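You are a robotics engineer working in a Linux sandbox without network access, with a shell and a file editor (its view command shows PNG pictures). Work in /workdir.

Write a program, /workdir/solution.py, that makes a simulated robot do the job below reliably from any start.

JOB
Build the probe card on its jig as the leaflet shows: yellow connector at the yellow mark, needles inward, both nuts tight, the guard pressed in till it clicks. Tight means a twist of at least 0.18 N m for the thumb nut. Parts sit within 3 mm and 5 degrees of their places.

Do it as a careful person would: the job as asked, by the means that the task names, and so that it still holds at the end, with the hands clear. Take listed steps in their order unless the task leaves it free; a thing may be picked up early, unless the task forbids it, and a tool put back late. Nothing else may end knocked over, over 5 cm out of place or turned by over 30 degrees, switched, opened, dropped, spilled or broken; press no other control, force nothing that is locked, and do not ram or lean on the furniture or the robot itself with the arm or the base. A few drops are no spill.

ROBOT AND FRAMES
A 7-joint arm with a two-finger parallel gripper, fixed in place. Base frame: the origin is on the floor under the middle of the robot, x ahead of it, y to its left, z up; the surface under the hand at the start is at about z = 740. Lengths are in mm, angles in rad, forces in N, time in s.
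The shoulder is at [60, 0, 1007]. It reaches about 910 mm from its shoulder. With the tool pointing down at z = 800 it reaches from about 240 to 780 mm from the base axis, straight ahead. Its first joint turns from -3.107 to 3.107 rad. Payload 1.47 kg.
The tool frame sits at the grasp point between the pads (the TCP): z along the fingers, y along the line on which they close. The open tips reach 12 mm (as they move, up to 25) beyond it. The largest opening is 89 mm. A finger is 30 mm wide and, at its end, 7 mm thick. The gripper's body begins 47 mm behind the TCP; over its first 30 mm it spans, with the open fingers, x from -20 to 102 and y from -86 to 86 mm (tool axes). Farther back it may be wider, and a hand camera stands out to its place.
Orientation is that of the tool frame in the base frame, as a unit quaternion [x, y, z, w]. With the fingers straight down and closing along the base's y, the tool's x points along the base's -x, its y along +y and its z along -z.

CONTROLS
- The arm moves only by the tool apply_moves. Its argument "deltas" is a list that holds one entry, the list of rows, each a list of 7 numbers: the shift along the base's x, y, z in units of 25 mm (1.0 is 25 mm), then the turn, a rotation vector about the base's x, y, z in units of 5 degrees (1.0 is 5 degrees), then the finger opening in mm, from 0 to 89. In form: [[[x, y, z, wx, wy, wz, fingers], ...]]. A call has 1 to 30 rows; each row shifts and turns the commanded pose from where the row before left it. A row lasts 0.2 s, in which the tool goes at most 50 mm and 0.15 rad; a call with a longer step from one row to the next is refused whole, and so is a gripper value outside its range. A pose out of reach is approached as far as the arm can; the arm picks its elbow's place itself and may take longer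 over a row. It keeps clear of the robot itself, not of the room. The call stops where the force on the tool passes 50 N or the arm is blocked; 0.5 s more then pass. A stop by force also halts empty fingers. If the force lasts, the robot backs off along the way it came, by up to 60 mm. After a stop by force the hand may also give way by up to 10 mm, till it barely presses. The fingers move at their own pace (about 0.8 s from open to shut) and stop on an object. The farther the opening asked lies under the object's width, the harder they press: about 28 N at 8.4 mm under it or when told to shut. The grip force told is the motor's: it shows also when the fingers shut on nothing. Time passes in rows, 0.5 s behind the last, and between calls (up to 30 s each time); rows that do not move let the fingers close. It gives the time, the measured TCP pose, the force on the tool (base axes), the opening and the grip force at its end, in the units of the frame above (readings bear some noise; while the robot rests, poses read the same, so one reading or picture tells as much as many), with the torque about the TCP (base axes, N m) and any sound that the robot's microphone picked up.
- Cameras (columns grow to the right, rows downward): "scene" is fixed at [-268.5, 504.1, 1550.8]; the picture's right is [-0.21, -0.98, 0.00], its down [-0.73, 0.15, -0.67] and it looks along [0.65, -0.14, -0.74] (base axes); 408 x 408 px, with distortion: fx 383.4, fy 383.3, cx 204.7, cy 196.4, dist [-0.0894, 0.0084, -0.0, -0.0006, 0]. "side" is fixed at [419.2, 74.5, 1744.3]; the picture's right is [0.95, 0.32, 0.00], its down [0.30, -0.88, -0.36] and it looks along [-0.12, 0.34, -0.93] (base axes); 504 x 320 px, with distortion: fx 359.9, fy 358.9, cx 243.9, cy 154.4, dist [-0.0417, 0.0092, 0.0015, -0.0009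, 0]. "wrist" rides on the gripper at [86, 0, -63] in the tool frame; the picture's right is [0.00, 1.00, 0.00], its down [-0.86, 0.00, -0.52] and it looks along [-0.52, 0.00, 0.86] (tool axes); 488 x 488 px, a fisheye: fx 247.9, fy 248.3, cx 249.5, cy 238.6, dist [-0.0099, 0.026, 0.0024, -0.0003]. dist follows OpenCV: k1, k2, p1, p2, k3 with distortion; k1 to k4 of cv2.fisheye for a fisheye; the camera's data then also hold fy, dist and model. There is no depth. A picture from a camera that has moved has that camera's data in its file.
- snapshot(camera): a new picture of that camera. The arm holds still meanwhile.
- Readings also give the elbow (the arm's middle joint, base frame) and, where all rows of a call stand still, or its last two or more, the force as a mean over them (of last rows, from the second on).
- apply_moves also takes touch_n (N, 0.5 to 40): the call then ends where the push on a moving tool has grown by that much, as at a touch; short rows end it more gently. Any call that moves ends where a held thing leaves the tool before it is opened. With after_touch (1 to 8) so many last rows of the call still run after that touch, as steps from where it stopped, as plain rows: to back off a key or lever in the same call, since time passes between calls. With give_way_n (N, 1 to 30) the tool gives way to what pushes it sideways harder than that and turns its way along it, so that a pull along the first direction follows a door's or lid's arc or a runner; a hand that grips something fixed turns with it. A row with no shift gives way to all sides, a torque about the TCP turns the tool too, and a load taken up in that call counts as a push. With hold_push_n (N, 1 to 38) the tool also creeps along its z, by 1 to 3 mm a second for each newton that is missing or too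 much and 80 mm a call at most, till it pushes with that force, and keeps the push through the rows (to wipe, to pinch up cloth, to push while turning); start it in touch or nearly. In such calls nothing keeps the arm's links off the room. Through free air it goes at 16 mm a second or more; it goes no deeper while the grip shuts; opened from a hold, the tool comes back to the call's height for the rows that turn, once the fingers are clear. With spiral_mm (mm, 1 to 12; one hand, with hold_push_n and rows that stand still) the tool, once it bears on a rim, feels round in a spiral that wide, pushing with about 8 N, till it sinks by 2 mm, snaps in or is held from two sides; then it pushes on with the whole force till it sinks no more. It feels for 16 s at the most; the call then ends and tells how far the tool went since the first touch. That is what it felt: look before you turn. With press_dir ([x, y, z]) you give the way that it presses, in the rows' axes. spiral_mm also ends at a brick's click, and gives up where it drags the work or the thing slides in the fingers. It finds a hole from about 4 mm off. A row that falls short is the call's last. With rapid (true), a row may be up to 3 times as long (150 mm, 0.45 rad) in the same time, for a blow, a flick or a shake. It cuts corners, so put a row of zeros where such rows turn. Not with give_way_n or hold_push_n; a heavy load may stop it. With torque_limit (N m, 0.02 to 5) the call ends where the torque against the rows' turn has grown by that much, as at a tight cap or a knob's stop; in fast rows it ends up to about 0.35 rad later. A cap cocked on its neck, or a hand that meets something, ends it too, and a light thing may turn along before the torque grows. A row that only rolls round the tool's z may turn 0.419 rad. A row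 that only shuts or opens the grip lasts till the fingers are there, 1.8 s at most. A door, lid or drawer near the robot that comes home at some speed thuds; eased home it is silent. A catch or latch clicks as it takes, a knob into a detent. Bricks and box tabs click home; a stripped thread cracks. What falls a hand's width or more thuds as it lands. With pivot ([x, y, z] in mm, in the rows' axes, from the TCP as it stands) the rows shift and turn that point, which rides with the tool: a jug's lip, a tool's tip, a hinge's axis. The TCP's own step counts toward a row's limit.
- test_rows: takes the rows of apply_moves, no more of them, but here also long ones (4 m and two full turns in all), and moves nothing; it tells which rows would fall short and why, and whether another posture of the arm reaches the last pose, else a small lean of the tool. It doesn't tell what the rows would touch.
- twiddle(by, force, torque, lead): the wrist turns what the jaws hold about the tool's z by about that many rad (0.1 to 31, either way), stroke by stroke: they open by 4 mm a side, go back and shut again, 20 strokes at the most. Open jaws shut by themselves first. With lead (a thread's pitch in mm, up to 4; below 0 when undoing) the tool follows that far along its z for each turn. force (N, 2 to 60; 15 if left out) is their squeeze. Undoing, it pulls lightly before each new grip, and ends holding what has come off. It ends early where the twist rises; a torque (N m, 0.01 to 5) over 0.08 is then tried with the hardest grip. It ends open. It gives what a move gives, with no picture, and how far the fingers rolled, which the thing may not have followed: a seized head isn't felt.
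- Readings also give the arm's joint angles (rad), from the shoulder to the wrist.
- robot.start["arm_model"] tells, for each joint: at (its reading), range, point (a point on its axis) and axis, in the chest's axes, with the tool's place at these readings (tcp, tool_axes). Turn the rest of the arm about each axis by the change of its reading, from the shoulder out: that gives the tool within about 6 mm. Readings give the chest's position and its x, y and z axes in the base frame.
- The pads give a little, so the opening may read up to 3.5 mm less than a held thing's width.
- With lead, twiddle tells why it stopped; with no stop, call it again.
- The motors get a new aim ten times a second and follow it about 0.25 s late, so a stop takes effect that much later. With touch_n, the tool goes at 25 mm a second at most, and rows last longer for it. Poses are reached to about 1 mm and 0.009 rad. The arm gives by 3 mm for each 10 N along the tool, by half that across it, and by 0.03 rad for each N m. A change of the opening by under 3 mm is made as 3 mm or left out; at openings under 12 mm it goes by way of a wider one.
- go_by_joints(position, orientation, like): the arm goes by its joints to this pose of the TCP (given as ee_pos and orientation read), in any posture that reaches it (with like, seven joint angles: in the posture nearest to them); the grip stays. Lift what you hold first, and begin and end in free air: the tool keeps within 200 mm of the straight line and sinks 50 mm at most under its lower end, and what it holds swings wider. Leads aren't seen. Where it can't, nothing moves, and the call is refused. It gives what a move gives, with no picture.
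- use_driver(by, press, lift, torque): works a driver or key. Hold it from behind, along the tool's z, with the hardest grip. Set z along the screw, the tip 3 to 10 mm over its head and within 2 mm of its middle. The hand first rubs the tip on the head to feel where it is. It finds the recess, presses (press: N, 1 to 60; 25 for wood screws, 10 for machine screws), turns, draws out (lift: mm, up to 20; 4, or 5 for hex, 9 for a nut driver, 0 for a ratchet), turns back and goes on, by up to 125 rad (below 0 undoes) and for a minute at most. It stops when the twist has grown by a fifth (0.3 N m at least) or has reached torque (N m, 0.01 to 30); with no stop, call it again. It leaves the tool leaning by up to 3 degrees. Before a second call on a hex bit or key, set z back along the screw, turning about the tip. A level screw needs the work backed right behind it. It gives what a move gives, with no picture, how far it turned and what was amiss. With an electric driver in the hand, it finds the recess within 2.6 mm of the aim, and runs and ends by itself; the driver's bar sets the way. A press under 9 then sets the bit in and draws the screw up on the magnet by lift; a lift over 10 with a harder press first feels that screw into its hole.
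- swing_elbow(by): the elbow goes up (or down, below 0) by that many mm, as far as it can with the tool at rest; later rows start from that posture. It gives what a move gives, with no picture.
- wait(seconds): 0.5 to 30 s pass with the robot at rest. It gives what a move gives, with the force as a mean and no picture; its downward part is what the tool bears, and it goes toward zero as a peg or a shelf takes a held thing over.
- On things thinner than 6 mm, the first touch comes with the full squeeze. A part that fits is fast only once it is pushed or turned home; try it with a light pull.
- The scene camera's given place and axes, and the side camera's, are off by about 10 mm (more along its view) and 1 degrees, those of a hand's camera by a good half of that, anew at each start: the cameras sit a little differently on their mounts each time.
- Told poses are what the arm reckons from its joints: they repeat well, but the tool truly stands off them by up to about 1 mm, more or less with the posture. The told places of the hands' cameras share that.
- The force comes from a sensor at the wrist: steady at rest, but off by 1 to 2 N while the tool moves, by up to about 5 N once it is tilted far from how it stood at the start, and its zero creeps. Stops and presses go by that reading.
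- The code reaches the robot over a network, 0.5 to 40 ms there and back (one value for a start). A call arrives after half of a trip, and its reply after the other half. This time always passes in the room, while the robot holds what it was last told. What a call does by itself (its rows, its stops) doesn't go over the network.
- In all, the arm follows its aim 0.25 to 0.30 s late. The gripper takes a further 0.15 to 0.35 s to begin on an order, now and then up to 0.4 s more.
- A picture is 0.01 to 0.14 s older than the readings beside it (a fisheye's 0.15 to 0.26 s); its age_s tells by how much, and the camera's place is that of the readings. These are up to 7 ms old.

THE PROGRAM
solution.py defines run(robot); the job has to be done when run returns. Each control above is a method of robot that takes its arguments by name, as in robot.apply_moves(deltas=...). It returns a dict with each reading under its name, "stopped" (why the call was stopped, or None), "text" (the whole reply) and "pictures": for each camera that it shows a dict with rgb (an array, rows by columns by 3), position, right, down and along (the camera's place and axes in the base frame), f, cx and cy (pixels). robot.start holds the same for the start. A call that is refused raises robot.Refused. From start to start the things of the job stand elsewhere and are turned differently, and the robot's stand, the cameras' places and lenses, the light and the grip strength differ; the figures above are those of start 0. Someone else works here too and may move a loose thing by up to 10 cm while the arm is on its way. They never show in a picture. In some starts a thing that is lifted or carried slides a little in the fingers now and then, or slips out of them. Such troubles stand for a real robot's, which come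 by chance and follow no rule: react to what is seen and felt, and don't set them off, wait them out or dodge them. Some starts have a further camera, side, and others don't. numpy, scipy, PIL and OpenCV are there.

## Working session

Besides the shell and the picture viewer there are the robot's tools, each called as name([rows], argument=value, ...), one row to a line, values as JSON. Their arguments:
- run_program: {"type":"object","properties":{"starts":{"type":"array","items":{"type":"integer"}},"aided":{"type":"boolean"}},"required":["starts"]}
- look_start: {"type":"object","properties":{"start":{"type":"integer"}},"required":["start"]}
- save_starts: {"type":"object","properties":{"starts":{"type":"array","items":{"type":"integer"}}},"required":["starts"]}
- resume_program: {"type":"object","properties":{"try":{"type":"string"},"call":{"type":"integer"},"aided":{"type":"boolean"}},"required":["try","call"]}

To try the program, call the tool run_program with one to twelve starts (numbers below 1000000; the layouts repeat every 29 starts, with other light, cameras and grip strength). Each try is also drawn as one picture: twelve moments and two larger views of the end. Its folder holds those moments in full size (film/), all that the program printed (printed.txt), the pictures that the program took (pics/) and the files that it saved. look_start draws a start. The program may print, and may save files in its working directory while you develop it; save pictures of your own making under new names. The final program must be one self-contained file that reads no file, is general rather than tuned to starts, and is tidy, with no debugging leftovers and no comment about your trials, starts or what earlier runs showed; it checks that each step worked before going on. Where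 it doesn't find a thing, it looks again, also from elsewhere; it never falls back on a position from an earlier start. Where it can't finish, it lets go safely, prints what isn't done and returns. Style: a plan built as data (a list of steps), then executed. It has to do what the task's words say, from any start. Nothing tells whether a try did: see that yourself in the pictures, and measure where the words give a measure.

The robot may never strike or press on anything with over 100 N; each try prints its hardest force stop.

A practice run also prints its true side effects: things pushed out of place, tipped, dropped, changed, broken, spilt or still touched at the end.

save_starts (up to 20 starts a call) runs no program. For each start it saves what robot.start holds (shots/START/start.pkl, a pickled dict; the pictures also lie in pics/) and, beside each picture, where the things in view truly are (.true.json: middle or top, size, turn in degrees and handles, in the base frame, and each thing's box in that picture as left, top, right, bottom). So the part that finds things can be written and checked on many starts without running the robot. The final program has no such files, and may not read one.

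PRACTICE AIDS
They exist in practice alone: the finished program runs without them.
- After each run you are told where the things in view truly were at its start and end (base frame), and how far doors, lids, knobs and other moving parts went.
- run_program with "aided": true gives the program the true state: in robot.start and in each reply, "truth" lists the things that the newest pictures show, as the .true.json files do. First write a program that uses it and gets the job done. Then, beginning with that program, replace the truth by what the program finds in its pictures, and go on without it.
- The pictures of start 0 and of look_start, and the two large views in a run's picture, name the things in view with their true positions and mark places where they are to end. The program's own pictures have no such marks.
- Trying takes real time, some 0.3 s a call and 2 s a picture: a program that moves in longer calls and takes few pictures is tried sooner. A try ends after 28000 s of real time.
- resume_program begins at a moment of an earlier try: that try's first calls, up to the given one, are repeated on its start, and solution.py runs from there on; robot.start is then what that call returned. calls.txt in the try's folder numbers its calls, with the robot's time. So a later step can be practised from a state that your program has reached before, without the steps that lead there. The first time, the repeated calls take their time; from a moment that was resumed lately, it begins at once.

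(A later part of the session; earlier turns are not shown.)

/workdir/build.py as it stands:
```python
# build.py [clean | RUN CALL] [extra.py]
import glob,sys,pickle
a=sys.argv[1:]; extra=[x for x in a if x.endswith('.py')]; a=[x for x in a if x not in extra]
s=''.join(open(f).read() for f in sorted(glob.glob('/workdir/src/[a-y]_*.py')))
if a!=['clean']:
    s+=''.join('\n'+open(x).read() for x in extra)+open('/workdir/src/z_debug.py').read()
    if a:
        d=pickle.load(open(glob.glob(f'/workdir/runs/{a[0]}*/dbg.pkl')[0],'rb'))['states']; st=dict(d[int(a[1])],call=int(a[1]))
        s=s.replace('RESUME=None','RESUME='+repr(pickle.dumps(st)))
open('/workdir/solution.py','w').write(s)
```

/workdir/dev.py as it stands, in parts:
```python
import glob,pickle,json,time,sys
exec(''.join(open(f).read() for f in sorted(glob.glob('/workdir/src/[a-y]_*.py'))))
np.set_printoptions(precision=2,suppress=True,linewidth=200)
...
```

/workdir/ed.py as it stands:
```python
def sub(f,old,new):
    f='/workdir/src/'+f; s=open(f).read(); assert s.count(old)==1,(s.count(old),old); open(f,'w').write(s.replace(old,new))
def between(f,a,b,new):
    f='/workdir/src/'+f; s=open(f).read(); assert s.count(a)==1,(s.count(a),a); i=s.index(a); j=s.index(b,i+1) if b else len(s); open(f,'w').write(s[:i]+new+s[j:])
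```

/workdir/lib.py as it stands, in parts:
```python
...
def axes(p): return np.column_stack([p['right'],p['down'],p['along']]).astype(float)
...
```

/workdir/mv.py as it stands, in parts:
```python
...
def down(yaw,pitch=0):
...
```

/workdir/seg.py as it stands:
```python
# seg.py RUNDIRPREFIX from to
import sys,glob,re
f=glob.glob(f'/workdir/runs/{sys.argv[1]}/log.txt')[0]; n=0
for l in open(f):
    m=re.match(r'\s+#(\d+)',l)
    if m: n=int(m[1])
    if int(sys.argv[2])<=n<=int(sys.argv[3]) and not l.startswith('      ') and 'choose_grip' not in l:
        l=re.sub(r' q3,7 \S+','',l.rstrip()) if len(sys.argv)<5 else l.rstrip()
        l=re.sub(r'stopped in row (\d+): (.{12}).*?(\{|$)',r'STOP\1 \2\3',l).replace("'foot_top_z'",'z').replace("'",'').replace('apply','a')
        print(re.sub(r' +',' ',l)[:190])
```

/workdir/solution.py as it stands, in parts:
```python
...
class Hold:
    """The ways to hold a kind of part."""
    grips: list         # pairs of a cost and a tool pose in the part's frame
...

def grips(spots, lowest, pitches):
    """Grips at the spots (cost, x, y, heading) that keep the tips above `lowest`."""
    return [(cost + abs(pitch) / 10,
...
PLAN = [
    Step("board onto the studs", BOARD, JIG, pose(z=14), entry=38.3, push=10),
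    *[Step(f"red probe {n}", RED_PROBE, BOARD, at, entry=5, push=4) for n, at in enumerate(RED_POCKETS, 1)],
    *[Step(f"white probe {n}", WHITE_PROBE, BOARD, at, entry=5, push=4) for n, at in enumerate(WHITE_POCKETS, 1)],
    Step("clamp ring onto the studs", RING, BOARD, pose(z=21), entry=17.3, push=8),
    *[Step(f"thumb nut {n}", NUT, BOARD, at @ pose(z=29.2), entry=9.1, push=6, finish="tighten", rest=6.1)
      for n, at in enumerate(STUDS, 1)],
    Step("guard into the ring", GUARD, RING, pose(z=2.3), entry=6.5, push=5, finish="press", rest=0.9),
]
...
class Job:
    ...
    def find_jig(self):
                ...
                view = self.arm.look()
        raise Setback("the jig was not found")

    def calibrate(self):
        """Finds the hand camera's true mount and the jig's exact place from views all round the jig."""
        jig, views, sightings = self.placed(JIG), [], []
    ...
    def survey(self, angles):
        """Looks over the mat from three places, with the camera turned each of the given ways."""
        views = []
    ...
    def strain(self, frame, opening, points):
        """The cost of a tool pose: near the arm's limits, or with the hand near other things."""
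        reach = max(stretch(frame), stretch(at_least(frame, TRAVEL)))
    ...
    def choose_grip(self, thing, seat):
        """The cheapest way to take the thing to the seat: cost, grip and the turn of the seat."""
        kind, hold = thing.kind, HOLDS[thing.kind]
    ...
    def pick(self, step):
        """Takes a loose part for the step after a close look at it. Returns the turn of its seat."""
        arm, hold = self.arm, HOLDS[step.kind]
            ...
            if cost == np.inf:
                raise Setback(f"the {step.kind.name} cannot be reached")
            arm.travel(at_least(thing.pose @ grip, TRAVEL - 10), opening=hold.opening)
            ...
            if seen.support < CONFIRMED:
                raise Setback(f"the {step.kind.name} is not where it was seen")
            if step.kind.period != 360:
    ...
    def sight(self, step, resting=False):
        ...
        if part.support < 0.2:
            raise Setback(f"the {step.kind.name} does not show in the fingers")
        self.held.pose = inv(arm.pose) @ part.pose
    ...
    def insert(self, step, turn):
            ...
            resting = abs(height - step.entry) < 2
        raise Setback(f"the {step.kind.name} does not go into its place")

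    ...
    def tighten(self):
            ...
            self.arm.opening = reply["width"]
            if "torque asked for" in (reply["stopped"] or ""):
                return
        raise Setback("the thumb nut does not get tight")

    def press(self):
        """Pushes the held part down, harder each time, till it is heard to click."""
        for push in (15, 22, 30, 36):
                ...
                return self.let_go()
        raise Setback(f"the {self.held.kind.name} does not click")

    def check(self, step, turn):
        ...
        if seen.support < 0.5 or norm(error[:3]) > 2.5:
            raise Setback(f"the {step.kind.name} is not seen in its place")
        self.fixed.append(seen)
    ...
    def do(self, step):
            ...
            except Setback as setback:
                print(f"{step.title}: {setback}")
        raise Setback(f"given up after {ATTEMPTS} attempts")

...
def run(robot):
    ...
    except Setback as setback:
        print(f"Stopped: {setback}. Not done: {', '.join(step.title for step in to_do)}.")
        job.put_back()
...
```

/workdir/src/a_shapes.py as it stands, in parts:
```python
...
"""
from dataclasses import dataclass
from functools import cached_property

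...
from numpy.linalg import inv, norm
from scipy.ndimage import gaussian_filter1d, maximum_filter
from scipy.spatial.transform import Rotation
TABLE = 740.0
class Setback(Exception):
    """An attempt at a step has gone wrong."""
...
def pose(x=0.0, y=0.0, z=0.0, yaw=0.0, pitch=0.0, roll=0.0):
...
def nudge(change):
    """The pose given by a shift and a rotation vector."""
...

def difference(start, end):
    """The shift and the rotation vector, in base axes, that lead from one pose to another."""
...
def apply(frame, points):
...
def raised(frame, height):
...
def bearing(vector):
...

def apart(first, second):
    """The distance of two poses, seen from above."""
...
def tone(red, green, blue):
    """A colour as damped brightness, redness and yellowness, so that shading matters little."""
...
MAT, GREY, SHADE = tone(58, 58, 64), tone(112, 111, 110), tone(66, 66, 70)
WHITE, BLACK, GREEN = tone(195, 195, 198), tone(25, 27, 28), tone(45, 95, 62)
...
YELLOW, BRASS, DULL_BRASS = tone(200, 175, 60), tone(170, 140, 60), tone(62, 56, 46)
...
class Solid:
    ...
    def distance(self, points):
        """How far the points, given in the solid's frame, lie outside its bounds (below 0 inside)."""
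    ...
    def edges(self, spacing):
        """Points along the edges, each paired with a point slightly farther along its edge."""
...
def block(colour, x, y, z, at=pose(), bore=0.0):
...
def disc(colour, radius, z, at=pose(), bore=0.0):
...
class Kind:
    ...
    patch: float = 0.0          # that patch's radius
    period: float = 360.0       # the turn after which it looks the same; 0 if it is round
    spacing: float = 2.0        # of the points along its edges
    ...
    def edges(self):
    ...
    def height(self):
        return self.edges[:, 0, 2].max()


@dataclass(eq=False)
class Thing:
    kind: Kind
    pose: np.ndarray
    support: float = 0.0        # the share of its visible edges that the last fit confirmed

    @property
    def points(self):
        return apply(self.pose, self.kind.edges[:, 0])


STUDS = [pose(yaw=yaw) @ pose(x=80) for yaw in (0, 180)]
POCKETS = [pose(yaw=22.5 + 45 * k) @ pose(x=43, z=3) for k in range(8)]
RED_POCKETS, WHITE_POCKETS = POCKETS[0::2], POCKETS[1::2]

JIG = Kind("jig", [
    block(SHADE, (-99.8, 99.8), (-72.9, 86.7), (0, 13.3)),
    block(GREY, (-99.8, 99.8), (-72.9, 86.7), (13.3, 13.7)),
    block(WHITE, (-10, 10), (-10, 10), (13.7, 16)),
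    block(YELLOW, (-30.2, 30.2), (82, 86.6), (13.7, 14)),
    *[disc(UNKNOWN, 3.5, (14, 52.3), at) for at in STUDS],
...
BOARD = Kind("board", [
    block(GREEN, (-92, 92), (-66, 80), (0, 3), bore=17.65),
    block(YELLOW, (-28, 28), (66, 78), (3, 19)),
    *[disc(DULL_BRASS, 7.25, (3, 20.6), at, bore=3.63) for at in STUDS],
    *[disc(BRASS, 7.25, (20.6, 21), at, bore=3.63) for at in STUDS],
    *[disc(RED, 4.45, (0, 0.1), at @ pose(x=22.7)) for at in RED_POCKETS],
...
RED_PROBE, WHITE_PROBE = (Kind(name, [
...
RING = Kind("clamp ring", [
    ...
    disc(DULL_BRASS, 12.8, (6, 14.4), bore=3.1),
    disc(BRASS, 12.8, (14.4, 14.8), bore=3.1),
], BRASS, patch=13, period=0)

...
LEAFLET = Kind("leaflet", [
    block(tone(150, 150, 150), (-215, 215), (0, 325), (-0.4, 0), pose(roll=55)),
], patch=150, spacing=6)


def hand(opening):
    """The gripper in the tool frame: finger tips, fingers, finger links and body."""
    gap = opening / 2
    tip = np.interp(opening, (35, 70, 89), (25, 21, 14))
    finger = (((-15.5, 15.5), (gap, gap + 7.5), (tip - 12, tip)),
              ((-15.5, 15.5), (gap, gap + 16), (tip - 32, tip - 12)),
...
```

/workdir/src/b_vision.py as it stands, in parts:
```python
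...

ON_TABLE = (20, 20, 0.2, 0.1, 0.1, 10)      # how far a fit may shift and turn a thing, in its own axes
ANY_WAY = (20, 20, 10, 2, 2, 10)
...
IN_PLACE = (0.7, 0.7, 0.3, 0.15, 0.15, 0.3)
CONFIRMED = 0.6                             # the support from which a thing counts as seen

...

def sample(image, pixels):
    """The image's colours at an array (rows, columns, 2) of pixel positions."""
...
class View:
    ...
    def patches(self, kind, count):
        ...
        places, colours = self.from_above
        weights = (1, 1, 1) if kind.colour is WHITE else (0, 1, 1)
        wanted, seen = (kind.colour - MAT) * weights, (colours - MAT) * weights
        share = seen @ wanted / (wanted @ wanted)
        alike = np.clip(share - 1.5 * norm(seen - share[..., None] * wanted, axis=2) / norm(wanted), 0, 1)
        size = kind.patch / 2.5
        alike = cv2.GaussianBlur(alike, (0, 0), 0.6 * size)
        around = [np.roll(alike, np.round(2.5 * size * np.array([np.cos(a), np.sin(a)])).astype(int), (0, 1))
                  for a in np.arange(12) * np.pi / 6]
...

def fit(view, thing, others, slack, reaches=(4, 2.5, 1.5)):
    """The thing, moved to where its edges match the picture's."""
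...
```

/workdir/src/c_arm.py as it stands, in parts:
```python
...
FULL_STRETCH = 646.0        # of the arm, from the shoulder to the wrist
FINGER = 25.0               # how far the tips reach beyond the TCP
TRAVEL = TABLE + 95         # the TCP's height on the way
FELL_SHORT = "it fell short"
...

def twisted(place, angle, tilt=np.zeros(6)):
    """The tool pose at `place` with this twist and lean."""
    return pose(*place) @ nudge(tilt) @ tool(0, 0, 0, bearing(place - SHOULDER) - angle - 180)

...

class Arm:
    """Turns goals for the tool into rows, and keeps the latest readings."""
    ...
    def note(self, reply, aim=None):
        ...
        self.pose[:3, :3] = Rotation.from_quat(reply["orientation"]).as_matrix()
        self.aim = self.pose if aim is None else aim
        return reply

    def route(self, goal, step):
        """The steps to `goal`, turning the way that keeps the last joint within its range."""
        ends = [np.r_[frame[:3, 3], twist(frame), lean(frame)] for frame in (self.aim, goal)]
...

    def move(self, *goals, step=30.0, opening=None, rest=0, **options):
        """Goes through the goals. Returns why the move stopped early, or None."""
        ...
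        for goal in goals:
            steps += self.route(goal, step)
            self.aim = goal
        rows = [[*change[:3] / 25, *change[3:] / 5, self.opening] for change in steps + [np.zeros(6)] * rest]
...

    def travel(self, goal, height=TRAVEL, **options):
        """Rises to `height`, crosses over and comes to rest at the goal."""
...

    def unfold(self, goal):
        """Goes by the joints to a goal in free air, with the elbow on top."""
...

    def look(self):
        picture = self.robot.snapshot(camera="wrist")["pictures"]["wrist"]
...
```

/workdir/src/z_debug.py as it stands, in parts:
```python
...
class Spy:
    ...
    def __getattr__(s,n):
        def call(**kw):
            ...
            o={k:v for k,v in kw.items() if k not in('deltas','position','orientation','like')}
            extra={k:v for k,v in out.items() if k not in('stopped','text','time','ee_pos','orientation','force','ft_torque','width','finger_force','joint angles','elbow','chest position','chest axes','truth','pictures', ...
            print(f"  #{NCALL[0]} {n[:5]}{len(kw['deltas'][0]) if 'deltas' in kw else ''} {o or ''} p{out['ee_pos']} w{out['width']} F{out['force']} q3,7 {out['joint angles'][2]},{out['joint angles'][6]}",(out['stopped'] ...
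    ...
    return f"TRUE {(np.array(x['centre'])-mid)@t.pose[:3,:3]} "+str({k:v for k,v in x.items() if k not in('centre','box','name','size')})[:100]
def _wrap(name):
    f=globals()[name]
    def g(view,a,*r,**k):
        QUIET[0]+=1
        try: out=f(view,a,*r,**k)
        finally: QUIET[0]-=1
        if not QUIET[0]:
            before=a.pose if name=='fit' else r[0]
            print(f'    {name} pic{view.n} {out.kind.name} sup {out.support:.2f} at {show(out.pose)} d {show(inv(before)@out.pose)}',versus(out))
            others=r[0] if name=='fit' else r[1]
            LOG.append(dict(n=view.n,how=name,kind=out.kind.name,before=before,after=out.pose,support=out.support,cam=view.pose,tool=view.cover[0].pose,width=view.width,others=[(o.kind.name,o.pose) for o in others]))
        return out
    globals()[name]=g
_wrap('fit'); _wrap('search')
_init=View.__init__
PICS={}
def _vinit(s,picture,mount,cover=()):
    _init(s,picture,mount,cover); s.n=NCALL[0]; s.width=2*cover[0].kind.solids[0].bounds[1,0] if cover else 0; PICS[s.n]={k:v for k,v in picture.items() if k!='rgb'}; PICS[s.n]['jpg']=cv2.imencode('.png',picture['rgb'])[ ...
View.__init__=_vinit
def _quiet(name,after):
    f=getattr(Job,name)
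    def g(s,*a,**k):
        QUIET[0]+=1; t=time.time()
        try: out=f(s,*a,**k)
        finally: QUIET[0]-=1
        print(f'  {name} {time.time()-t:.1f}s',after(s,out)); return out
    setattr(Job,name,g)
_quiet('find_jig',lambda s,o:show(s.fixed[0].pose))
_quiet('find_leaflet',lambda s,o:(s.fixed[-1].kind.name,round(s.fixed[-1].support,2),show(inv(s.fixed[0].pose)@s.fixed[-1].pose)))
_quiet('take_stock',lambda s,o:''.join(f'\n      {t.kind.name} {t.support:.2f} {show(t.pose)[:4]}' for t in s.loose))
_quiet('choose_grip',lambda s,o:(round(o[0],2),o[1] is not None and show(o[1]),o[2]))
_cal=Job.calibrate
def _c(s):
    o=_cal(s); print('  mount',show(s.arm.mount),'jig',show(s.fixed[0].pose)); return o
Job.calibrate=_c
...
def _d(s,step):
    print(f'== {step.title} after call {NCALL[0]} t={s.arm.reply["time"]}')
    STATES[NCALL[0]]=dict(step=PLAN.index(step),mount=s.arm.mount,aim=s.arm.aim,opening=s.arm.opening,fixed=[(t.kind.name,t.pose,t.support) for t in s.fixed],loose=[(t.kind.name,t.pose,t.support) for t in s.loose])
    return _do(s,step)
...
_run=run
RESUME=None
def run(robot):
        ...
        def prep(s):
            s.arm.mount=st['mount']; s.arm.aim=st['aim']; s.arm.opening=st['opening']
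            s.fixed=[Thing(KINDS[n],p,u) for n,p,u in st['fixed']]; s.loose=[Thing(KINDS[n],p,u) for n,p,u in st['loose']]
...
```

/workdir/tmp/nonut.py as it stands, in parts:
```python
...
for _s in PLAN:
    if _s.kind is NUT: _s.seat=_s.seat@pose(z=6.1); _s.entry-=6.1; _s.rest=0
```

```bash
cd /workdir && cat > tmp/exp1.py <<'E'
def run(robot):
    arm=Arm(robot); arm.opening=0
    r=robot.apply_moves(deltas=[[[0,0,0,0,0,0,0]]*3],hold_push_n=8,spiral_mm=2.5)
    builtins.print(r['text'])
    r=robot.apply_moves(deltas=[[[0,0,0,0,0,0,0]]*3])
    builtins.print(r['text'])
    r=robot.snapshot(camera='wrist')
E
python3 build.py tmp/exp1.py; grep -n "^== clamp" runs/017_start7/log.txt; python3 seg.py 017_start7 200 290 | grep -A3 -B3 "touch_n: 8" | head -40
```

```text
260:== clamp ring onto the studs after call 197 t=311.2
 fit pic206 board sup 0.85 at [508.56 355.24 754.13 -44.81 -0.2 0.07] d [-1.21 -0.14 0.11 0.08 -0.1 0.03] TRUE [ 1.24 -0.49 0.36] {yaw: -45.0, tilt: 0, z: [754.0, 775.0]}
 fit pic206 clamp ring sup 0.83 at [508.83 355.31 797.32 134.85 0.39 0. ] d [ 0.74 0.15 0.66 -0.37 0.3 0.01] TRUE [-0.37 0.1 -0.72] {yaw: 135.0, tilt: 0, z: [797.0, 806.0]}
 #207 a1 p[469.0, 354.7, 820.7] w23.2 F[-0.2, 0.3, -1.6]
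 #208 a11 {touch_n: 8} p[469.1, 354.8, 803.2] w23.7 F[-0.6, -0.1, 0.4] STOP11 the force on
 #209 a2 p[469.2, 354.8, 803.4] w23.7 F[-0.6, 0.1, 0.6]
 fit pic210 board sup 0.83 at [508.53 355.36 754.18 -44.82 -0.2 0.07] d [-1.32 -0.08 0.16 0.08 -0.09 0.04] TRUE [ 1.35 -0.55 0.31] {yaw: -45.0, tilt: 0, z: [754.0, 775.0]}
 fit pic210 clamp ring sup 0.84 at [508.98 355.12 778.15 135.13 2.07 -0.09] d [-0.06 0.28 0.56 -0.12 1.45 0.02] TRUE [-1.65 0.07 -0.61] {yaw: 135.0, tilt: 2, z: [775.0, 789.0]}
--
 fit pic212 board sup 0.87 at [508.55 355.15 754.29 -44.9 -0.21 0.12] d [-1.16 -0.21 0.27 -0. -0.1 0.08] TRUE [ 1.18 -0.41 0.19] {yaw: -45.0, tilt: 0, z: [754.0, 775.0]}
 fit pic212 clamp ring sup 0.82 at [507.96 355.28 797.17 135.28 -0.03 -0.23] d [-0.05 -0.3 -0.29 0.06 0.08 -0.03] TRUE [-1.64 0.16 0.43] {yaw: 135.0, tilt: 1, z: [796.0, 807.0]}
 #213 a1 p[469.2, 354.6, 821.2] w23.2 F[-0.3, 0.4, -1.7]
 #214 a11 {touch_n: 8} p[469.0, 354.6, 806.2] w23.7 F[-1.0, -0.6, 0.4] STOP11 the force on
 #215 a2 p[469.1, 354.6, 806.7] w23.7 F[-0.9, 0.4, 0.0]
 fit pic216 board sup 0.83 at [508.5 355.29 754.21 -44.85 -0.2 0.08] d [-1.29 -0.14 0.19 0.05 -0.1 0.05] TRUE [ 1.32 -0.48 0.28] {yaw: -45.0, tilt: 0, z: [754.0, 775.0]}
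 fit pic216 clamp ring sup 0.85 at [508.29 355.68 780.87 135.09 0.28 -0.32] d [ 0.08 0.27 0.59 -0.19 0.08 -0.09] TRUE [-1. -0.05 -0.27] {yaw: 135.0, tilt: 0, z: [780.0, 790.0]}
 #217 a3 p[469.3, 354.1, 821.0] w23.7 F[-0.5, 0.2, -1.4]
 #218 a11 {touch_n: 8} p[469.3, 354.5, 805.2] w23.7 F[0.1, -0.3, -1.5] STOP11 the force on
 #219 a2 p[469.0, 354.0, 806.0] w23.7 F[-0.9, -0.7, -1.6]
 fit pic220 board sup 0.86 at [508.51 355.4 754.04 -44.84 -0.22 0.08] d [-1.37 -0.06 0.02 0.06 -0.11 0.04] TRUE [ 1.4 -0.56 0.44] {yaw: -45.0, tilt: 0, z: [754.0, 775.0]}
 fit pic220 clamp ring sup 0.83 at [508.14 355.39 779.26 135.32 -0.16 0.17] d [-0.1 -0.27 -0.47 0.07 0.13 0.15] TRUE [-1.57 0.4 0.34] {yaw: 135.0, tilt: 1, z: [778.0, 789.0]}
 #221 a3 p[469.2, 354.4, 822.3] w23.7 F[0.6, 0.2, -1.8]
 #222 a12 {touch_n: 8} p[469.8, 353.9, 807.3] w24.0 F[-1.2, -0.1, 1.7] STOP11 the force on
 #223 a2 p[469.7, 353.4, 806.7] w24.0 F[-0.9, -0.5, -0.2]
 fit pic224 board sup 0.80 at [508.68 355.54 753.94 -44.84 -0.14 0.03] d [-1.34 0.16 -0.08 0.06 -0.04 -0. ] TRUE [ 1.36 -0.79 0.55] {yaw: -45.0, tilt: 0, z: [754.0, 775.0]}
 fit pic224 clamp ring sup 0.78 at [508.85 354.97 783.01 135.22 4.82 0.68] d [ 0.16 -0.2 3.1 0.05 5.09 0.51] TRUE [-1.12 0.63 -0.5 ] {yaw: 135.0, tilt: 5, z: [774.0, 801.0]}
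--
 fit pic226 board sup 0.82 at [508.61 355.43 754.11 -44.78 -0.22 0.06] d [-1.31 0.04 0.08 0.12 -0.11 0.03] TRUE [ 1.35 -0.66 0.38] {yaw: -45.0, tilt: 0, z: [754.0, 775.0]}
 fit pic226 clamp ring sup 0.79 at [508.33 356.26 797.28 135.28 0.33 0.33] d [-0.17 0.07 0.14 0.18 0.34 0.22] TRUE [-1.39 0.45 -0.69] {yaw: 135.0, tilt: 0, z: [796.0, 806.0]}
 #227 a1 p[470.1, 352.5, 820.5] w23.7 F[-0.5, 0.5, -1.8]
 #228 a11 {touch_n: 8} p[470.6, 352.7, 803.1] w24.0 F[-0.3, 0.0, 0.7] STOP11 the force on
 #229 a2 p[470.3, 352.3, 803.4] w24.0 F[-1.4, -0.4, 0.9]
 fit pic230 board sup 0.81 at [508.51 355.28 754.32 -44.76 -0.22 0.08] d [-1.28 -0.14 0.3 0.14 -0.12 0.05] TRUE [ 1.32 -0.48 0.17] {yaw: -45.0, tilt: 0, z: [754.0, 775.0]}
 fit pic230 clamp ring sup 0.83 at [508.46 355.2 778.71 135.3 1.42 0.28] d [-0.21 -0.01 0.61 0.12 1.19 0.28] TRUE [-1.33 0.5 -0.14] {yaw: 135.0, tilt: 1, z: [776.0, 790.0]}
 #231 a3 p[470.4, 351.6, 820.2] w24.0 F[-0.6, 0.1, -1.7]
 #232 a11 {touch_n: 8} p[470.8, 352.2, 803.6] w24.0 F[-0.4, 0.2, 0.8] STOP11 the force on
 #233 a2 p[470.5, 351.7, 803.9] w24.0 F[-1.2, -0.2, 0.6]
clamp ring onto the studs: the clamp ring does not go into its place
 #234 a10 p[412.5, 294.4, 833.1] w24.0 F[-0.5, 0.4, -1.8]
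--
 fit pic260 board sup 0.82 at [508.5 355.06 754.1 -44.83 -0.19 0.07] d [-1.13 -0.31 0.07 0.07 -0.08 0.04] TRUE [ 1.16 -0.32 0.39] {yaw: -45.0, tilt: 0, z: [754.0, 775.0]}
```

resume_program(try="017_start12", call=48)

```text
start 12: the program ran to its end; ended at 115 s after 3 calls; force stops 0; side effects: probe is still touched; picture: runs/018_start12/film.png
truly, at the start (base frame, mm): probe board middle [206.0, 690.0, 751.0], turned 46.0 degrees; red probe middle [180.0, 460.0, 749.0], turned 69.0 degrees; white probe middle [350.0, 349.0, 749.0], turned -13.0 degrees; red probe middle [128.0, 506.0, 749.0], turned -136.0 degrees; white probe middle [445.0, 308.0, 749.0], turned -106.0 degrees; red probe middle [105.0, 581.0, 749.0], turned 58.0 degrees; white probe middle [520.0, 246.0, 749.0], turned -165.0 degrees; red probe middle [39.0, 547.0, 749.0], turned -95.0 degrees; white probe middle [393.0, 209.0, 749.0], turned 86.0 degrees; clamp ring middle [605.0, 405.0, 744.0], turned 43.0 degrees; thumb nut middle [334.0, 639.0, 747.0], turned 145.0 degrees; thumb nut middle [298.0, 310.0, 747.0], turned 96.0 degrees; needle guard middle [241.0, 400.0, 753.0], turned -78.0 degrees; squeegee middle [-25.0, 725.0, 756.0], turned -45.0 degrees; paste pot middle [85.0, 764.0, 758.0], turned -45.0 degrees
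truly, at the end (base frame, mm): probe board middle [373.0, 499.0, 765.0], turned -45.0 degrees; red probe middle [397.0, 482.0, 766.0], turned -22.0 degrees; white probe middle [350.0, 349.0, 749.0], turned -13.0 degrees; red probe middle [128.0, 506.0, 749.0], turned -136.0 degrees; white probe middle [445.0, 308.0, 749.0], turned -106.0 degrees; red probe middle [105.0, 581.0, 749.0], turned 58.0 degrees; white probe middle [520.0, 246.0, 749.0], turned -165.0 degrees; red probe middle [39.0, 547.0, 749.0], turned -95.0 degrees; white probe middle [393.0, 209.0, 749.0], turned 86.0 degrees; clamp ring middle [605.0, 405.0, 744.0], turned 43.0 degrees; thumb nut middle [334.0, 639.0, 747.0], turned 145.0 degrees; thumb nut middle [298.0, 310.0, 747.0], turned 96.0 degrees; needle guard middle [241.0, 400.0, 753.0], turned -78.0 degrees; probe card leaflet middle [503.0, 755.0, 873.0], turned -54.0 degrees; paste pot middle [85.0, 764.0, 758.0], turned -45.0 degrees
time: 113.7
ee_pos: [408.0, 477.2, 788.7]
orientation: [0.982, -0.187, 0.0, -0.006]
force: [0.6, 4.6, 7.4]
mean force: [-1.66, -0.38, 7.62]
ft_torque: [0.13, -0.01, -0.1]
width: 9.9
finger_force: 28.3
joint angles: [0.84, 0.616, 0.115, 1.724, -0.087, 0.794, 1.374]
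elbow: [197.2, 162.0, 1216.1]
joints allow a turn about the tool's z of: [2.269, -4.887]
the tool went since the first touch: [-0.7, -1.6, -3.1]
chest position: [-0.1, 0.0, 1007.0]
chest axes: [[1.0, 0.0, 0.0001], [0.0, 1.0, 0.0], [-0.0001, 0.0, 1.0]]
time: 114.8
ee_pos: [408.0, 477.2, 788.7]
orientation: [0.982, -0.187, 0.001, -0.006]
force: [0.5, 4.5, 7.1]
mean force: [0.65, 4.66, 7.33]
ft_torque: [0.15, -0.02, -0.08]
width: 9.9
finger_force: 27.9
joint angles: [0.84, 0.616, 0.115, 1.724, -0.087, 0.794, 1.372]
elbow: [197.2, 162.0, 1216.1]
joints allow a turn about the tool's z of: [2.269, -4.887]
chest position: [-0.1, 0.0, 1007.0]
chest axes: [[1.0, 0.0, 0.0001], [0.0, 1.0, 0.0], [-0.0001, 0.0, 1.0]]
3 END calls 3 pics 1 real 26s
```

```bash
cd /workdir && cat > tmp/exp1.py <<'E'
def run(robot):
    arm=Arm(robot); arm.opening=0
    for k in range(2):
        r=robot.apply_moves(deltas=[[[0,0,0,0,0,0,0]]*3],hold_push_n=8,spiral_mm=2)
        builtins.print({k:v for k,v in r.items() if k in('time','ee_pos','force','ft_torque','stopped','the tool went since the first touch','width')})
        r=robot.snapshot(camera='wrist')
        T=r['truth']; T=T['things'] if isinstance(T,dict) else T
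        builtins.print([t for t in T if 'ring' in t['name']])
E
python3 build.py tmp/exp1.py
```

```text
(no output)
```

resume_program(try="017_start7", call=215, aided=true)

```text
start 7: the program ran to its end; ended at 364 s after 4 calls; force stops 0; side effects: probe is still touched; probe ring is still touched; picture: runs/019_start7/film.png
truly, at the start (base frame, mm): probe board middle [378.0, 545.0, 751.0], turned -161.0 degrees; red probe middle [300.0, 413.0, 749.0], turned 147.0 degrees; white probe middle [592.0, 256.0, 749.0], turned -126.0 degrees; red probe middle [245.0, 322.0, 749.0], turned 140.0 degrees; white probe middle [493.0, 144.0, 749.0], turned 146.0 degrees; red probe middle [228.0, 391.0, 749.0], turned 50.0 degrees; white probe middle [533.0, 79.0, 749.0], turned 45.0 degrees; red probe middle [186.0, 468.0, 749.0], turned -131.0 degrees; white probe middle [589.0, 61.0, 749.0], turned 74.0 degrees; clamp ring middle [700.0, 212.0, 744.0], turned 26.0 degrees; thumb nut middle [337.0, 331.0, 747.0], turned 136.0 degrees; thumb nut middle [560.0, 150.0, 747.0], turned -118.0 degrees; needle guard middle [417.0, 197.0, 753.0], turned -57.0 degrees
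truly, at the end (base frame, mm): probe board middle [514.0, 359.0, 765.0], turned -45.0 degrees; red probe middle [538.0, 343.0, 766.0], turned -23.0 degrees; white probe middle [497.0, 384.0, 766.0], turned 112.0 degrees; red probe middle [522.0, 384.0, 766.0], turned 67.0 degrees; white probe middle [539.0, 367.0, 766.0], turned 23.0 degrees; red probe middle [497.0, 326.0, 766.0], turned -112.0 degrees; white probe middle [480.0, 343.0, 766.0], turned -157.0 degrees; red probe middle [480.0, 367.0, 766.0], turned 157.0 degrees; white probe middle [522.0, 325.0, 766.0], turned -67.0 degrees; clamp ring middle [509.0, 355.0, 780.0], turned 135.0 degrees; thumb nut middle [337.0, 331.0, 747.0], turned 136.0 degrees; thumb nut middle [560.0, 150.0, 747.0], turned -118.0 degrees; needle guard middle [417.0, 197.0, 753.0], turned -57.0 degrees; probe card leaflet middle [705.0, 585.0, 873.0], turned -46.0 degrees; paste pot middle [226.0, 622.0, 758.0], turned -45.0 degrees; squeegee middle [117.0, 583.0, 756.0], turned -45.0 degrees
{'stopped': None, 'time': 359.0, 'ee_pos': [468.2, 353.4, 801.5], 'force': [4.1, -2.1, 6.0], 'ft_torque': [-0.15, -0.14, -0.12], 'width': 23.7, 'the tool went since the first touch': [-0.9, -1.2, -4.8]}
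[{'name': 'clamp ring', 'centre': [508.0, 354.0, 780.0], 'size': [182.0, 104.0, 9.0], 'yaw': 135.0, 'tilt': 0, 'foot_top_z': [775.0, 784.0]}]
{'stopped': 'stopped in row 3: it sank and bears again, or is held from two sides; the commanded pose is now the measured one', 'time': 364.4, 'ee_pos': [468.9, 354.2, 801.3], 'force': [-0.8, 0.2, 1.3], 'ft_torque': [-0.06, -0.09, -0.04], 'width': 23.7, 'the tool went since the first touch': [0.8, 0.9, 0.0]}
[{'name': 'clamp ring', 'centre': [509.0, 355.0, 780.0], 'size': [182.0, 104.0, 9.0], 'yaw': 135.0, 'tilt': 0, 'foot_top_z': [775.0, 784.0]}]
4 END calls 4 pics 2 real 42s
```

resume_program(try="017_start7", call=223, aided=true)

```text
start 7: the program ran to its end; ended at 386 s after 4 calls; force stops 0; side effects: probe is still touched; probe is still touched; probe ring is still touched; picture: runs/020_start7/film.png
truly, at the start (base frame, mm): probe board middle [378.0, 545.0, 751.0], turned -161.0 degrees; red probe middle [300.0, 413.0, 749.0], turned 147.0 degrees; white probe middle [592.0, 256.0, 749.0], turned -126.0 degrees; red probe middle [245.0, 322.0, 749.0], turned 140.0 degrees; white probe middle [493.0, 144.0, 749.0], turned 146.0 degrees; red probe middle [228.0, 391.0, 749.0], turned 50.0 degrees; white probe middle [533.0, 79.0, 749.0], turned 45.0 degrees; red probe middle [186.0, 468.0, 749.0], turned -131.0 degrees; white probe middle [589.0, 61.0, 749.0], turned 74.0 degrees; clamp ring middle [700.0, 212.0, 744.0], turned 26.0 degrees; thumb nut middle [337.0, 331.0, 747.0], turned 136.0 degrees; thumb nut middle [560.0, 150.0, 747.0], turned -118.0 degrees; needle guard middle [417.0, 197.0, 753.0], turned -57.0 degrees
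truly, at the end (base frame, mm): probe board middle [514.0, 359.0, 765.0], turned -45.0 degrees; red probe middle [538.0, 343.0, 766.0], turned -23.0 degrees; white probe middle [497.0, 384.0, 766.0], turned 112.0 degrees; red probe middle [521.0, 384.0, 766.0], turned 68.0 degrees; white probe middle [538.0, 366.0, 766.0], turned 23.0 degrees; red probe middle [497.0, 326.0, 766.0], turned -112.0 degrees; white probe middle [479.0, 342.0, 766.0], turned -157.0 degrees; red probe middle [480.0, 367.0, 766.0], turned 157.0 degrees; white probe middle [521.0, 325.0, 766.0], turned -67.0 degrees; clamp ring middle [509.0, 353.0, 780.0], turned 135.0 degrees; thumb nut middle [337.0, 331.0, 747.0], turned 136.0 degrees; thumb nut middle [560.0, 150.0, 747.0], turned -118.0 degrees; needle guard middle [417.0, 197.0, 753.0], turned -57.0 degrees; probe card leaflet middle [705.0, 585.0, 873.0], turned -46.0 degrees; paste pot middle [226.0, 622.0, 758.0], turned -45.0 degrees; squeegee middle [117.0, 583.0, 756.0], turned -45.0 degrees
{'stopped': None, 'time': 369.6, 'ee_pos': [467.9, 353.2, 801.3], 'force': [3.6, 6.6, 5.2], 'ft_torque': [0.05, -0.22, 0.63], 'width': 23.7, 'the tool went since the first touch': [-1.9, -0.6, -1.9]}
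[{'name': 'clamp ring', 'centre': [508.0, 353.0, 780.0], 'size': [182.0, 104.0, 9.0], 'yaw': 135.0, 'tilt': 0, 'foot_top_z': [775.0, 784.0]}]
{'stopped': None, 'time': 386.3, 'ee_pos': [468.9, 355.5, 800.7], 'force': [4.6, 2.4, 5.9], 'ft_torque': [0.06, -0.11, 0.51], 'width': 23.2, 'the tool went since the first touch': [1.1, 2.4, -0.4]}
[{'name': 'clamp ring', 'centre': [509.0, 353.0, 780.0], 'size': [182.0, 104.0, 9.0], 'yaw': 135.0, 'tilt': 0, 'foot_top_z': [775.0, 784.0]}]
4 END calls 4 pics 2 real 71s
```

```bash
cd /workdir && cp -r src tmp/src_017 && cat > tmp/e1.py <<'E'
from ed import *
A='a_shapes.py'; B='b_vision.py'; C='c_arm.py'
sub(A,'from dataclasses import dataclass\n','from contextlib import suppress\nfrom dataclasses import dataclass\n')
sub(A,'import gaussian_filter1d, maximum_filter','import gaussian_filter, gaussian_filter1d, maximum_filter')
sub(A,'''def difference(start, end):''','''def moved(frame, change):
    """The pose after a shift and a turn about its origin, both given in base axes."""
    return pose(*frame[:3, 3]) @ nudge(change) @ pose(*-frame[:3, 3]) @ frame


def difference(start, end):''')
sub(A,'''def apart(first''','''def tilt(frame):
    return np.degrees(np.arccos(np.clip(frame[2, 2], -1, 1)))


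def apart(first''')
sub(A,'''        return self.edges[:, 0, 2].max()

''','''        return self.edges[:, 0, 2].max()

    @cached_property
    def middle(self):
        return np.array([0, 0, self.edges[:, 0, 2].mean()])

    def alike(self, frame, step=1):
        """The poses in which it looks as it does in this one."""
        return [frame @ pose(yaw=turn) for turn in range(0, 360, self.period or step)]

    def turned_like(self, frame, other):
        return max(self.alike(frame), key=lambda turned: turned[:3, 0] @ other[:3, 0])

''')
sub(A,'period: float = 360.0       #','period: int = 360           #')
sub(A,'''        return apply(self.pose, self.kind.edges[:, 0])
''','''        return apply(self.pose, self.kind.edges[:, 0])

    @property
    def middle(self):
        return apply(self.pose, self.kind.middle)

    @property
    def elevation(self):
        """The height of its lowest point over the table."""
        return self.points[:, 2].min() - TABLE
''')
sub(A,'''    disc(BRASS, 12.8, (14.4, 14.8), bore=3.1),
''','''    disc(BRASS, 12.8, (14.4, 14.8), bore=3.1),
''')
sub(A,'''    block(tone(150, 150, 150), (-215, 215), (0, 325), (-0.4, 0), pose(roll=55)),
''','''    block(tone(150, 150, 150), (-215, 215), (low, low + 65), (-0.4, 0), pose(roll=55)) for low in range(0, 325, 65)
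''')
sub(A,'''def hand(opening):''','''def finger_length(opening):
    """How far the finger tips reach beyond the TCP."""
    return np.interp(opening, (35, 70, 89), (25, 21, 14))


def hand(opening):''')
sub(A,'''    gap = opening / 2
    tip = np.interp(opening, (35, 70, 89), (25, 21, 14))
''','''    gap, tip = opening / 2, finger_length(opening)
''')

between(B,'ON_TABLE = ','CONFIRMED = ','''# How far a fit may be expected to shift, raise, tilt and turn a thing.
IN_PLACE = (0.7, 0.3, 0.15, 0.3)
ROUGHLY = (1.5, 0.2, 0.1, 1)
ON_TABLE = (20, 0.2, 0.1, 10)
NEAR_TABLE = (20, 10, 2, 10)
ANY_WAY = (20, 10, 15, 15)
''')
sub(B,'CONFIRMED = 0.6                             #','CONFIRMED = 0.6     #')
sub(B,'''def sample(image, pixels):''','''def likeness(colours, kind):
    """How much each colour is like the kind's, from 0 to 1."""
    weights = (1, 1, 1) if kind.colour is WHITE else (0, 1, 1)
    wanted, seen = (kind.colour - MAT) * weights, (colours - MAT) * weights
    share = seen @ wanted / (wanted @ wanted)
    return np.clip(share - 1.5 * norm(seen - share[..., None] * wanted, axis=-1) / norm(wanted), 0, 1)


def sample(image, pixels):''')
between(B,'        weights = (1, 1, 1) if kind.colour is WHITE else (0, 1, 1)\n        wanted','        around = [np.roll','''        size = kind.patch / 2.5
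        alike = cv2.GaussianBlur(likeness(colours, kind), (0, 0), 0.6 * size)
''')
between(B,'def fit(view',None,'''def fit(views, thing, others, slack, reaches=(4, 2.5, 1.5)):
    """The thing, moved to where its edges match those in the pictures."""
    fitted = Thing(thing.kind, thing.pose)
    change = np.zeros(7)    # the last entry is how far bright areas bleed over their edges
    for reach in reaches:
        measured = [view.measure(fitted, others, reach) for view in views]
        _, pixels, normals, steps, found = map(np.concatenate, zip(*measured))
        if found.sum() < 8:
            return Thing(thing.kind, thing.pose)

        def misfit(trial):
            frame = moved(thing.pose, trial)
            gaps = np.concatenate([view.project(apply(frame, edges[0])) for view, edges in zip(views, measured)])
            return (np.sum((gaps - pixels) * normals, axis=1) - trial[6] * np.sign(steps[:, 0]))[found]

        change = solve(misfit, change, (*np.repeat(slack, (2, 1, 2, 1)), 0.3), reach / 3)
        fitted.pose = moved(thing.pose, change)
    weights = np.minimum(1, norm(steps, axis=1) / 60)
    fitted.support = weights[found] @ (np.abs(misfit(change)) < 0.9) / (weights.sum() + 3)
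    return fitted


def backed(views, thing, others, count):
    """The thing with the mean support that it has in the best `count` of the views."""
    supports = sorted(fit([view], thing, others, ROUGHLY, (2.5, 1.5)).support for view in views)
    return Thing(thing.kind, thing.pose, np.mean(supports[-count:]))


def search(view, kind, base, others, slack=ON_TABLE, turns=None):
    """The best match of the kind near the pose `base`, turned about the vertical in any way."""
    step = max(kind.patch / 12, kind.radius / 30, 2.0)
    shifts = np.array([(x, y, 0) for x in range(-5, 6) for y in range(-5, 6)]) * step
    blur = max(1.0, 0.7 * step * view.picture["f"] / norm(base[:3, 3] - view.pose[:3, 3]))
    image = cv2.GaussianBlur(view.image, (0, 0), blur)
    if turns is None:
        period = kind.period if abs(base[2, 2]) > 0.995 else 360
        turns = np.arange(0, period or 1, np.clip(np.degrees(2.5 * step / kind.radius), 4, 12))
    axis = apply(base, kind.middle)
    scores, trials = [], []
    for turn in turns:
        thing = Thing(kind, pose(*axis, turn) @ pose(*-axis) @ base)
        points, _, normals, steps = view.outline(thing, (), 1 + len(kind.edges) // 500)
        if len(points) < 8:
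            continue
        pixels = view.project(apply(thing.pose, points) + shifts[:, None])
        rise = sample(image, pixels + 1.5 * blur * normals) - sample(image, pixels - 1.5 * blur * normals)
        match = np.tanh(3 * np.sum(rise * steps, axis=2) / np.sum(steps ** 2, axis=1)).mean(axis=1)
        scores.append(match.max())
        trials.append(Thing(kind, pose(*shifts[match.argmax()]) @ thing.pose))
    scores = np.array(scores)
    peaks = np.flatnonzero((scores >= np.roll(scores, 1)) & (scores >= np.roll(scores, -1)) & (scores > 0.15))
    fits = [fit([view], trials[i], others, slack, (2 + 2 * blur, 2 + blur, 2.5, 1.5))
            for i in peaks[np.argsort(-scores[peaks])[:3]]]
    return max(fits, key=lambda thing: thing.support, default=Thing(kind, base))


def strays(views, kind, others, near, extent):
    """The places round `near`, likeliest first, where the views show more of the kind's colour than the models."""
    cell = max(extent / 100, kind.patch / 12, 2.0)
    across = np.arange(-extent, extent, cell)
    places = np.stack(np.meshgrid(near[0] + across, near[1] + across, TABLE + np.arange(2, 60, 4)), axis=-1)
    rows, votes = places.reshape(len(across), -1, 3), []
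    for view in views:
        origin, pixels = view.pose[:3, 3], view.project(rows)
        alike = likeness(sample(view.image, pixels), kind) * view.shows(pixels)
        lit = alike > 0.1
        alike[lit] -= 2 * likeness(colours_along(origin, rows[lit] - origin, others), kind)
        votes.append(np.clip(alike * lit, 0, 0.7).reshape(places.shape[:-1]))
    votes = np.sum(votes, axis=0) - np.max(votes, axis=0)
    size = np.array([kind.patch / cell, kind.patch / cell, 1])
    heat = gaussian_filter(votes, 0.6 * size) - 2 * gaussian_filter(votes, 2.5 * size)
    heat /= 1 + (norm(places[..., :2] - near[:2], axis=-1) / 150) ** 2
    peaks = (heat == maximum_filter(heat, (*2 * size[:2].astype(int), 30))) & (heat > 0.02)
    found = []
    for place in places[peaks][np.argsort(-heat[peaks])[:3]]:
        close = votes * (norm(places - place, axis=-1) < 1.8 * kind.patch)
        found.append(np.average(places.reshape(-1, 3), axis=0, weights=close.ravel() ** 4))
    return found


''')

sub(C,'FINGER = 25.0               # how far the tips reach beyond the TCP\n','')
sub(C,'''def twisted(place, angle, tilt=np.zeros(6)):
    """The tool pose at `place` with this twist and lean."""
    return pose(*place) @ nudge(tilt) @''','''def twisted(place, angle, leaning=np.zeros(6)):
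    """The tool pose at `place` with this twist and lean."""
    return pose(*place) @ nudge(leaning) @''')
sub(C,'''class Arm:''','''def route(start, goal, step):
    """Tool poses a row apart from start to goal, turning the way that keeps the last joint within its range."""
    ends = [np.r_[frame[:3, 3], twist(frame), lean(frame)] for frame in (start, goal)]
    count = 1
    while True:
        frames = [twisted(way[:3], way[3], way[4:]) for way in np.linspace(*ends, count + 1)]
        steps = np.array([difference(*pair) for pair in zip(frames, frames[1:])])
        excess = max(norm(steps[:, :3], axis=1).max() / step, norm(steps[:, 3:], axis=1).max() / min(8, step / 3))
        if excess <= 1:
            return frames
        count = int(np.ceil(count * excess))


class Arm:''')
between(C,'    def route(self','    def move(self','')
sub(C,'''            steps += self.route(goal, step)
''','''            frames = route(self.aim, goal, step)
            steps += [difference(*pair) for pair in zip(frames, frames[1:])]
''')
sub(C,'''                self.aim = self.pose
                return self.reply["stopped"]
''','''                self.aim = self.pose
                if "left the tool" in self.reply["stopped"]:
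                    raise Setback("the part has slipped out of the fingers")
                return self.reply["stopped"]
''')
between(C,'    def travel(self','    def unfold','''    def follow(self, *goals, **options):
        """Goes through the goals and comes to rest at the last."""
        stopped = self.move(*goals, rest=3, **options)
        if stopped == FELL_SHORT:
            stopped = self.move(goals[-1], rest=3, **options)
        if stopped:
            raise Setback(f"the arm was stopped on its way ({stopped})")

    def travel(self, goal, **options):
        """Rises, crosses over and comes down to the goal."""
        corners = [at_least(frame, TRAVEL) for frame in (self.aim, goal) if frame[2, 3] < TRAVEL - 2]
        self.follow(*corners, goal, **options)

''')
sub(C,'''    def look(self):''','''    @property
    def holding(self):
        return self.reply["width"] > 3 and self.reply["finger_force"] > 5

    def look(self):''')
E
PYTHONPATH=. python3 tmp/e1.py
cat > src/d_job.py <<'E'
# ---------------------------------------------------------------- the plan

SPARE = 11.0        # how much wider than a part the fingers open for it


@dataclass(eq=False)
class Rest:
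    """A way in which a fallen part lies, and the turn about the y axis that takes it toward upright."""
    pose: np.ndarray
    width: float
    tips: tuple         # x and z of the finger tips, from the part's middle
    take: float = 25    # the tool's pitch as it takes the part
    leave: float = -65  # and as it sets it down


@dataclass(eq=False)
class Hold:
    """The ways to hold a kind of part."""
    grips: list         # pairs of a cost and a tool pose in the upright part's frame
    width: float        # what the fingers read when they hold it
    slack: tuple        # how far it may sit off its expected place in the fingers
    rests: tuple = ()


def grips(spots, lowest, pitches):
    """Grips at the spots (cost, x, y, heading) that keep the tips above `lowest`."""
    return [(cost + abs(pitch) / 10,
             tool(x, y, lowest + 15 * abs(np.sin(np.radians(pitch))), heading, pitch) @ pose(z=-finger_length(0)))
            for cost, x, y, heading in spots for pitch in pitches]


SNUG, LOOSE = (0.8, 3, 0.4, 0.3), (2, 3, 2, 2)
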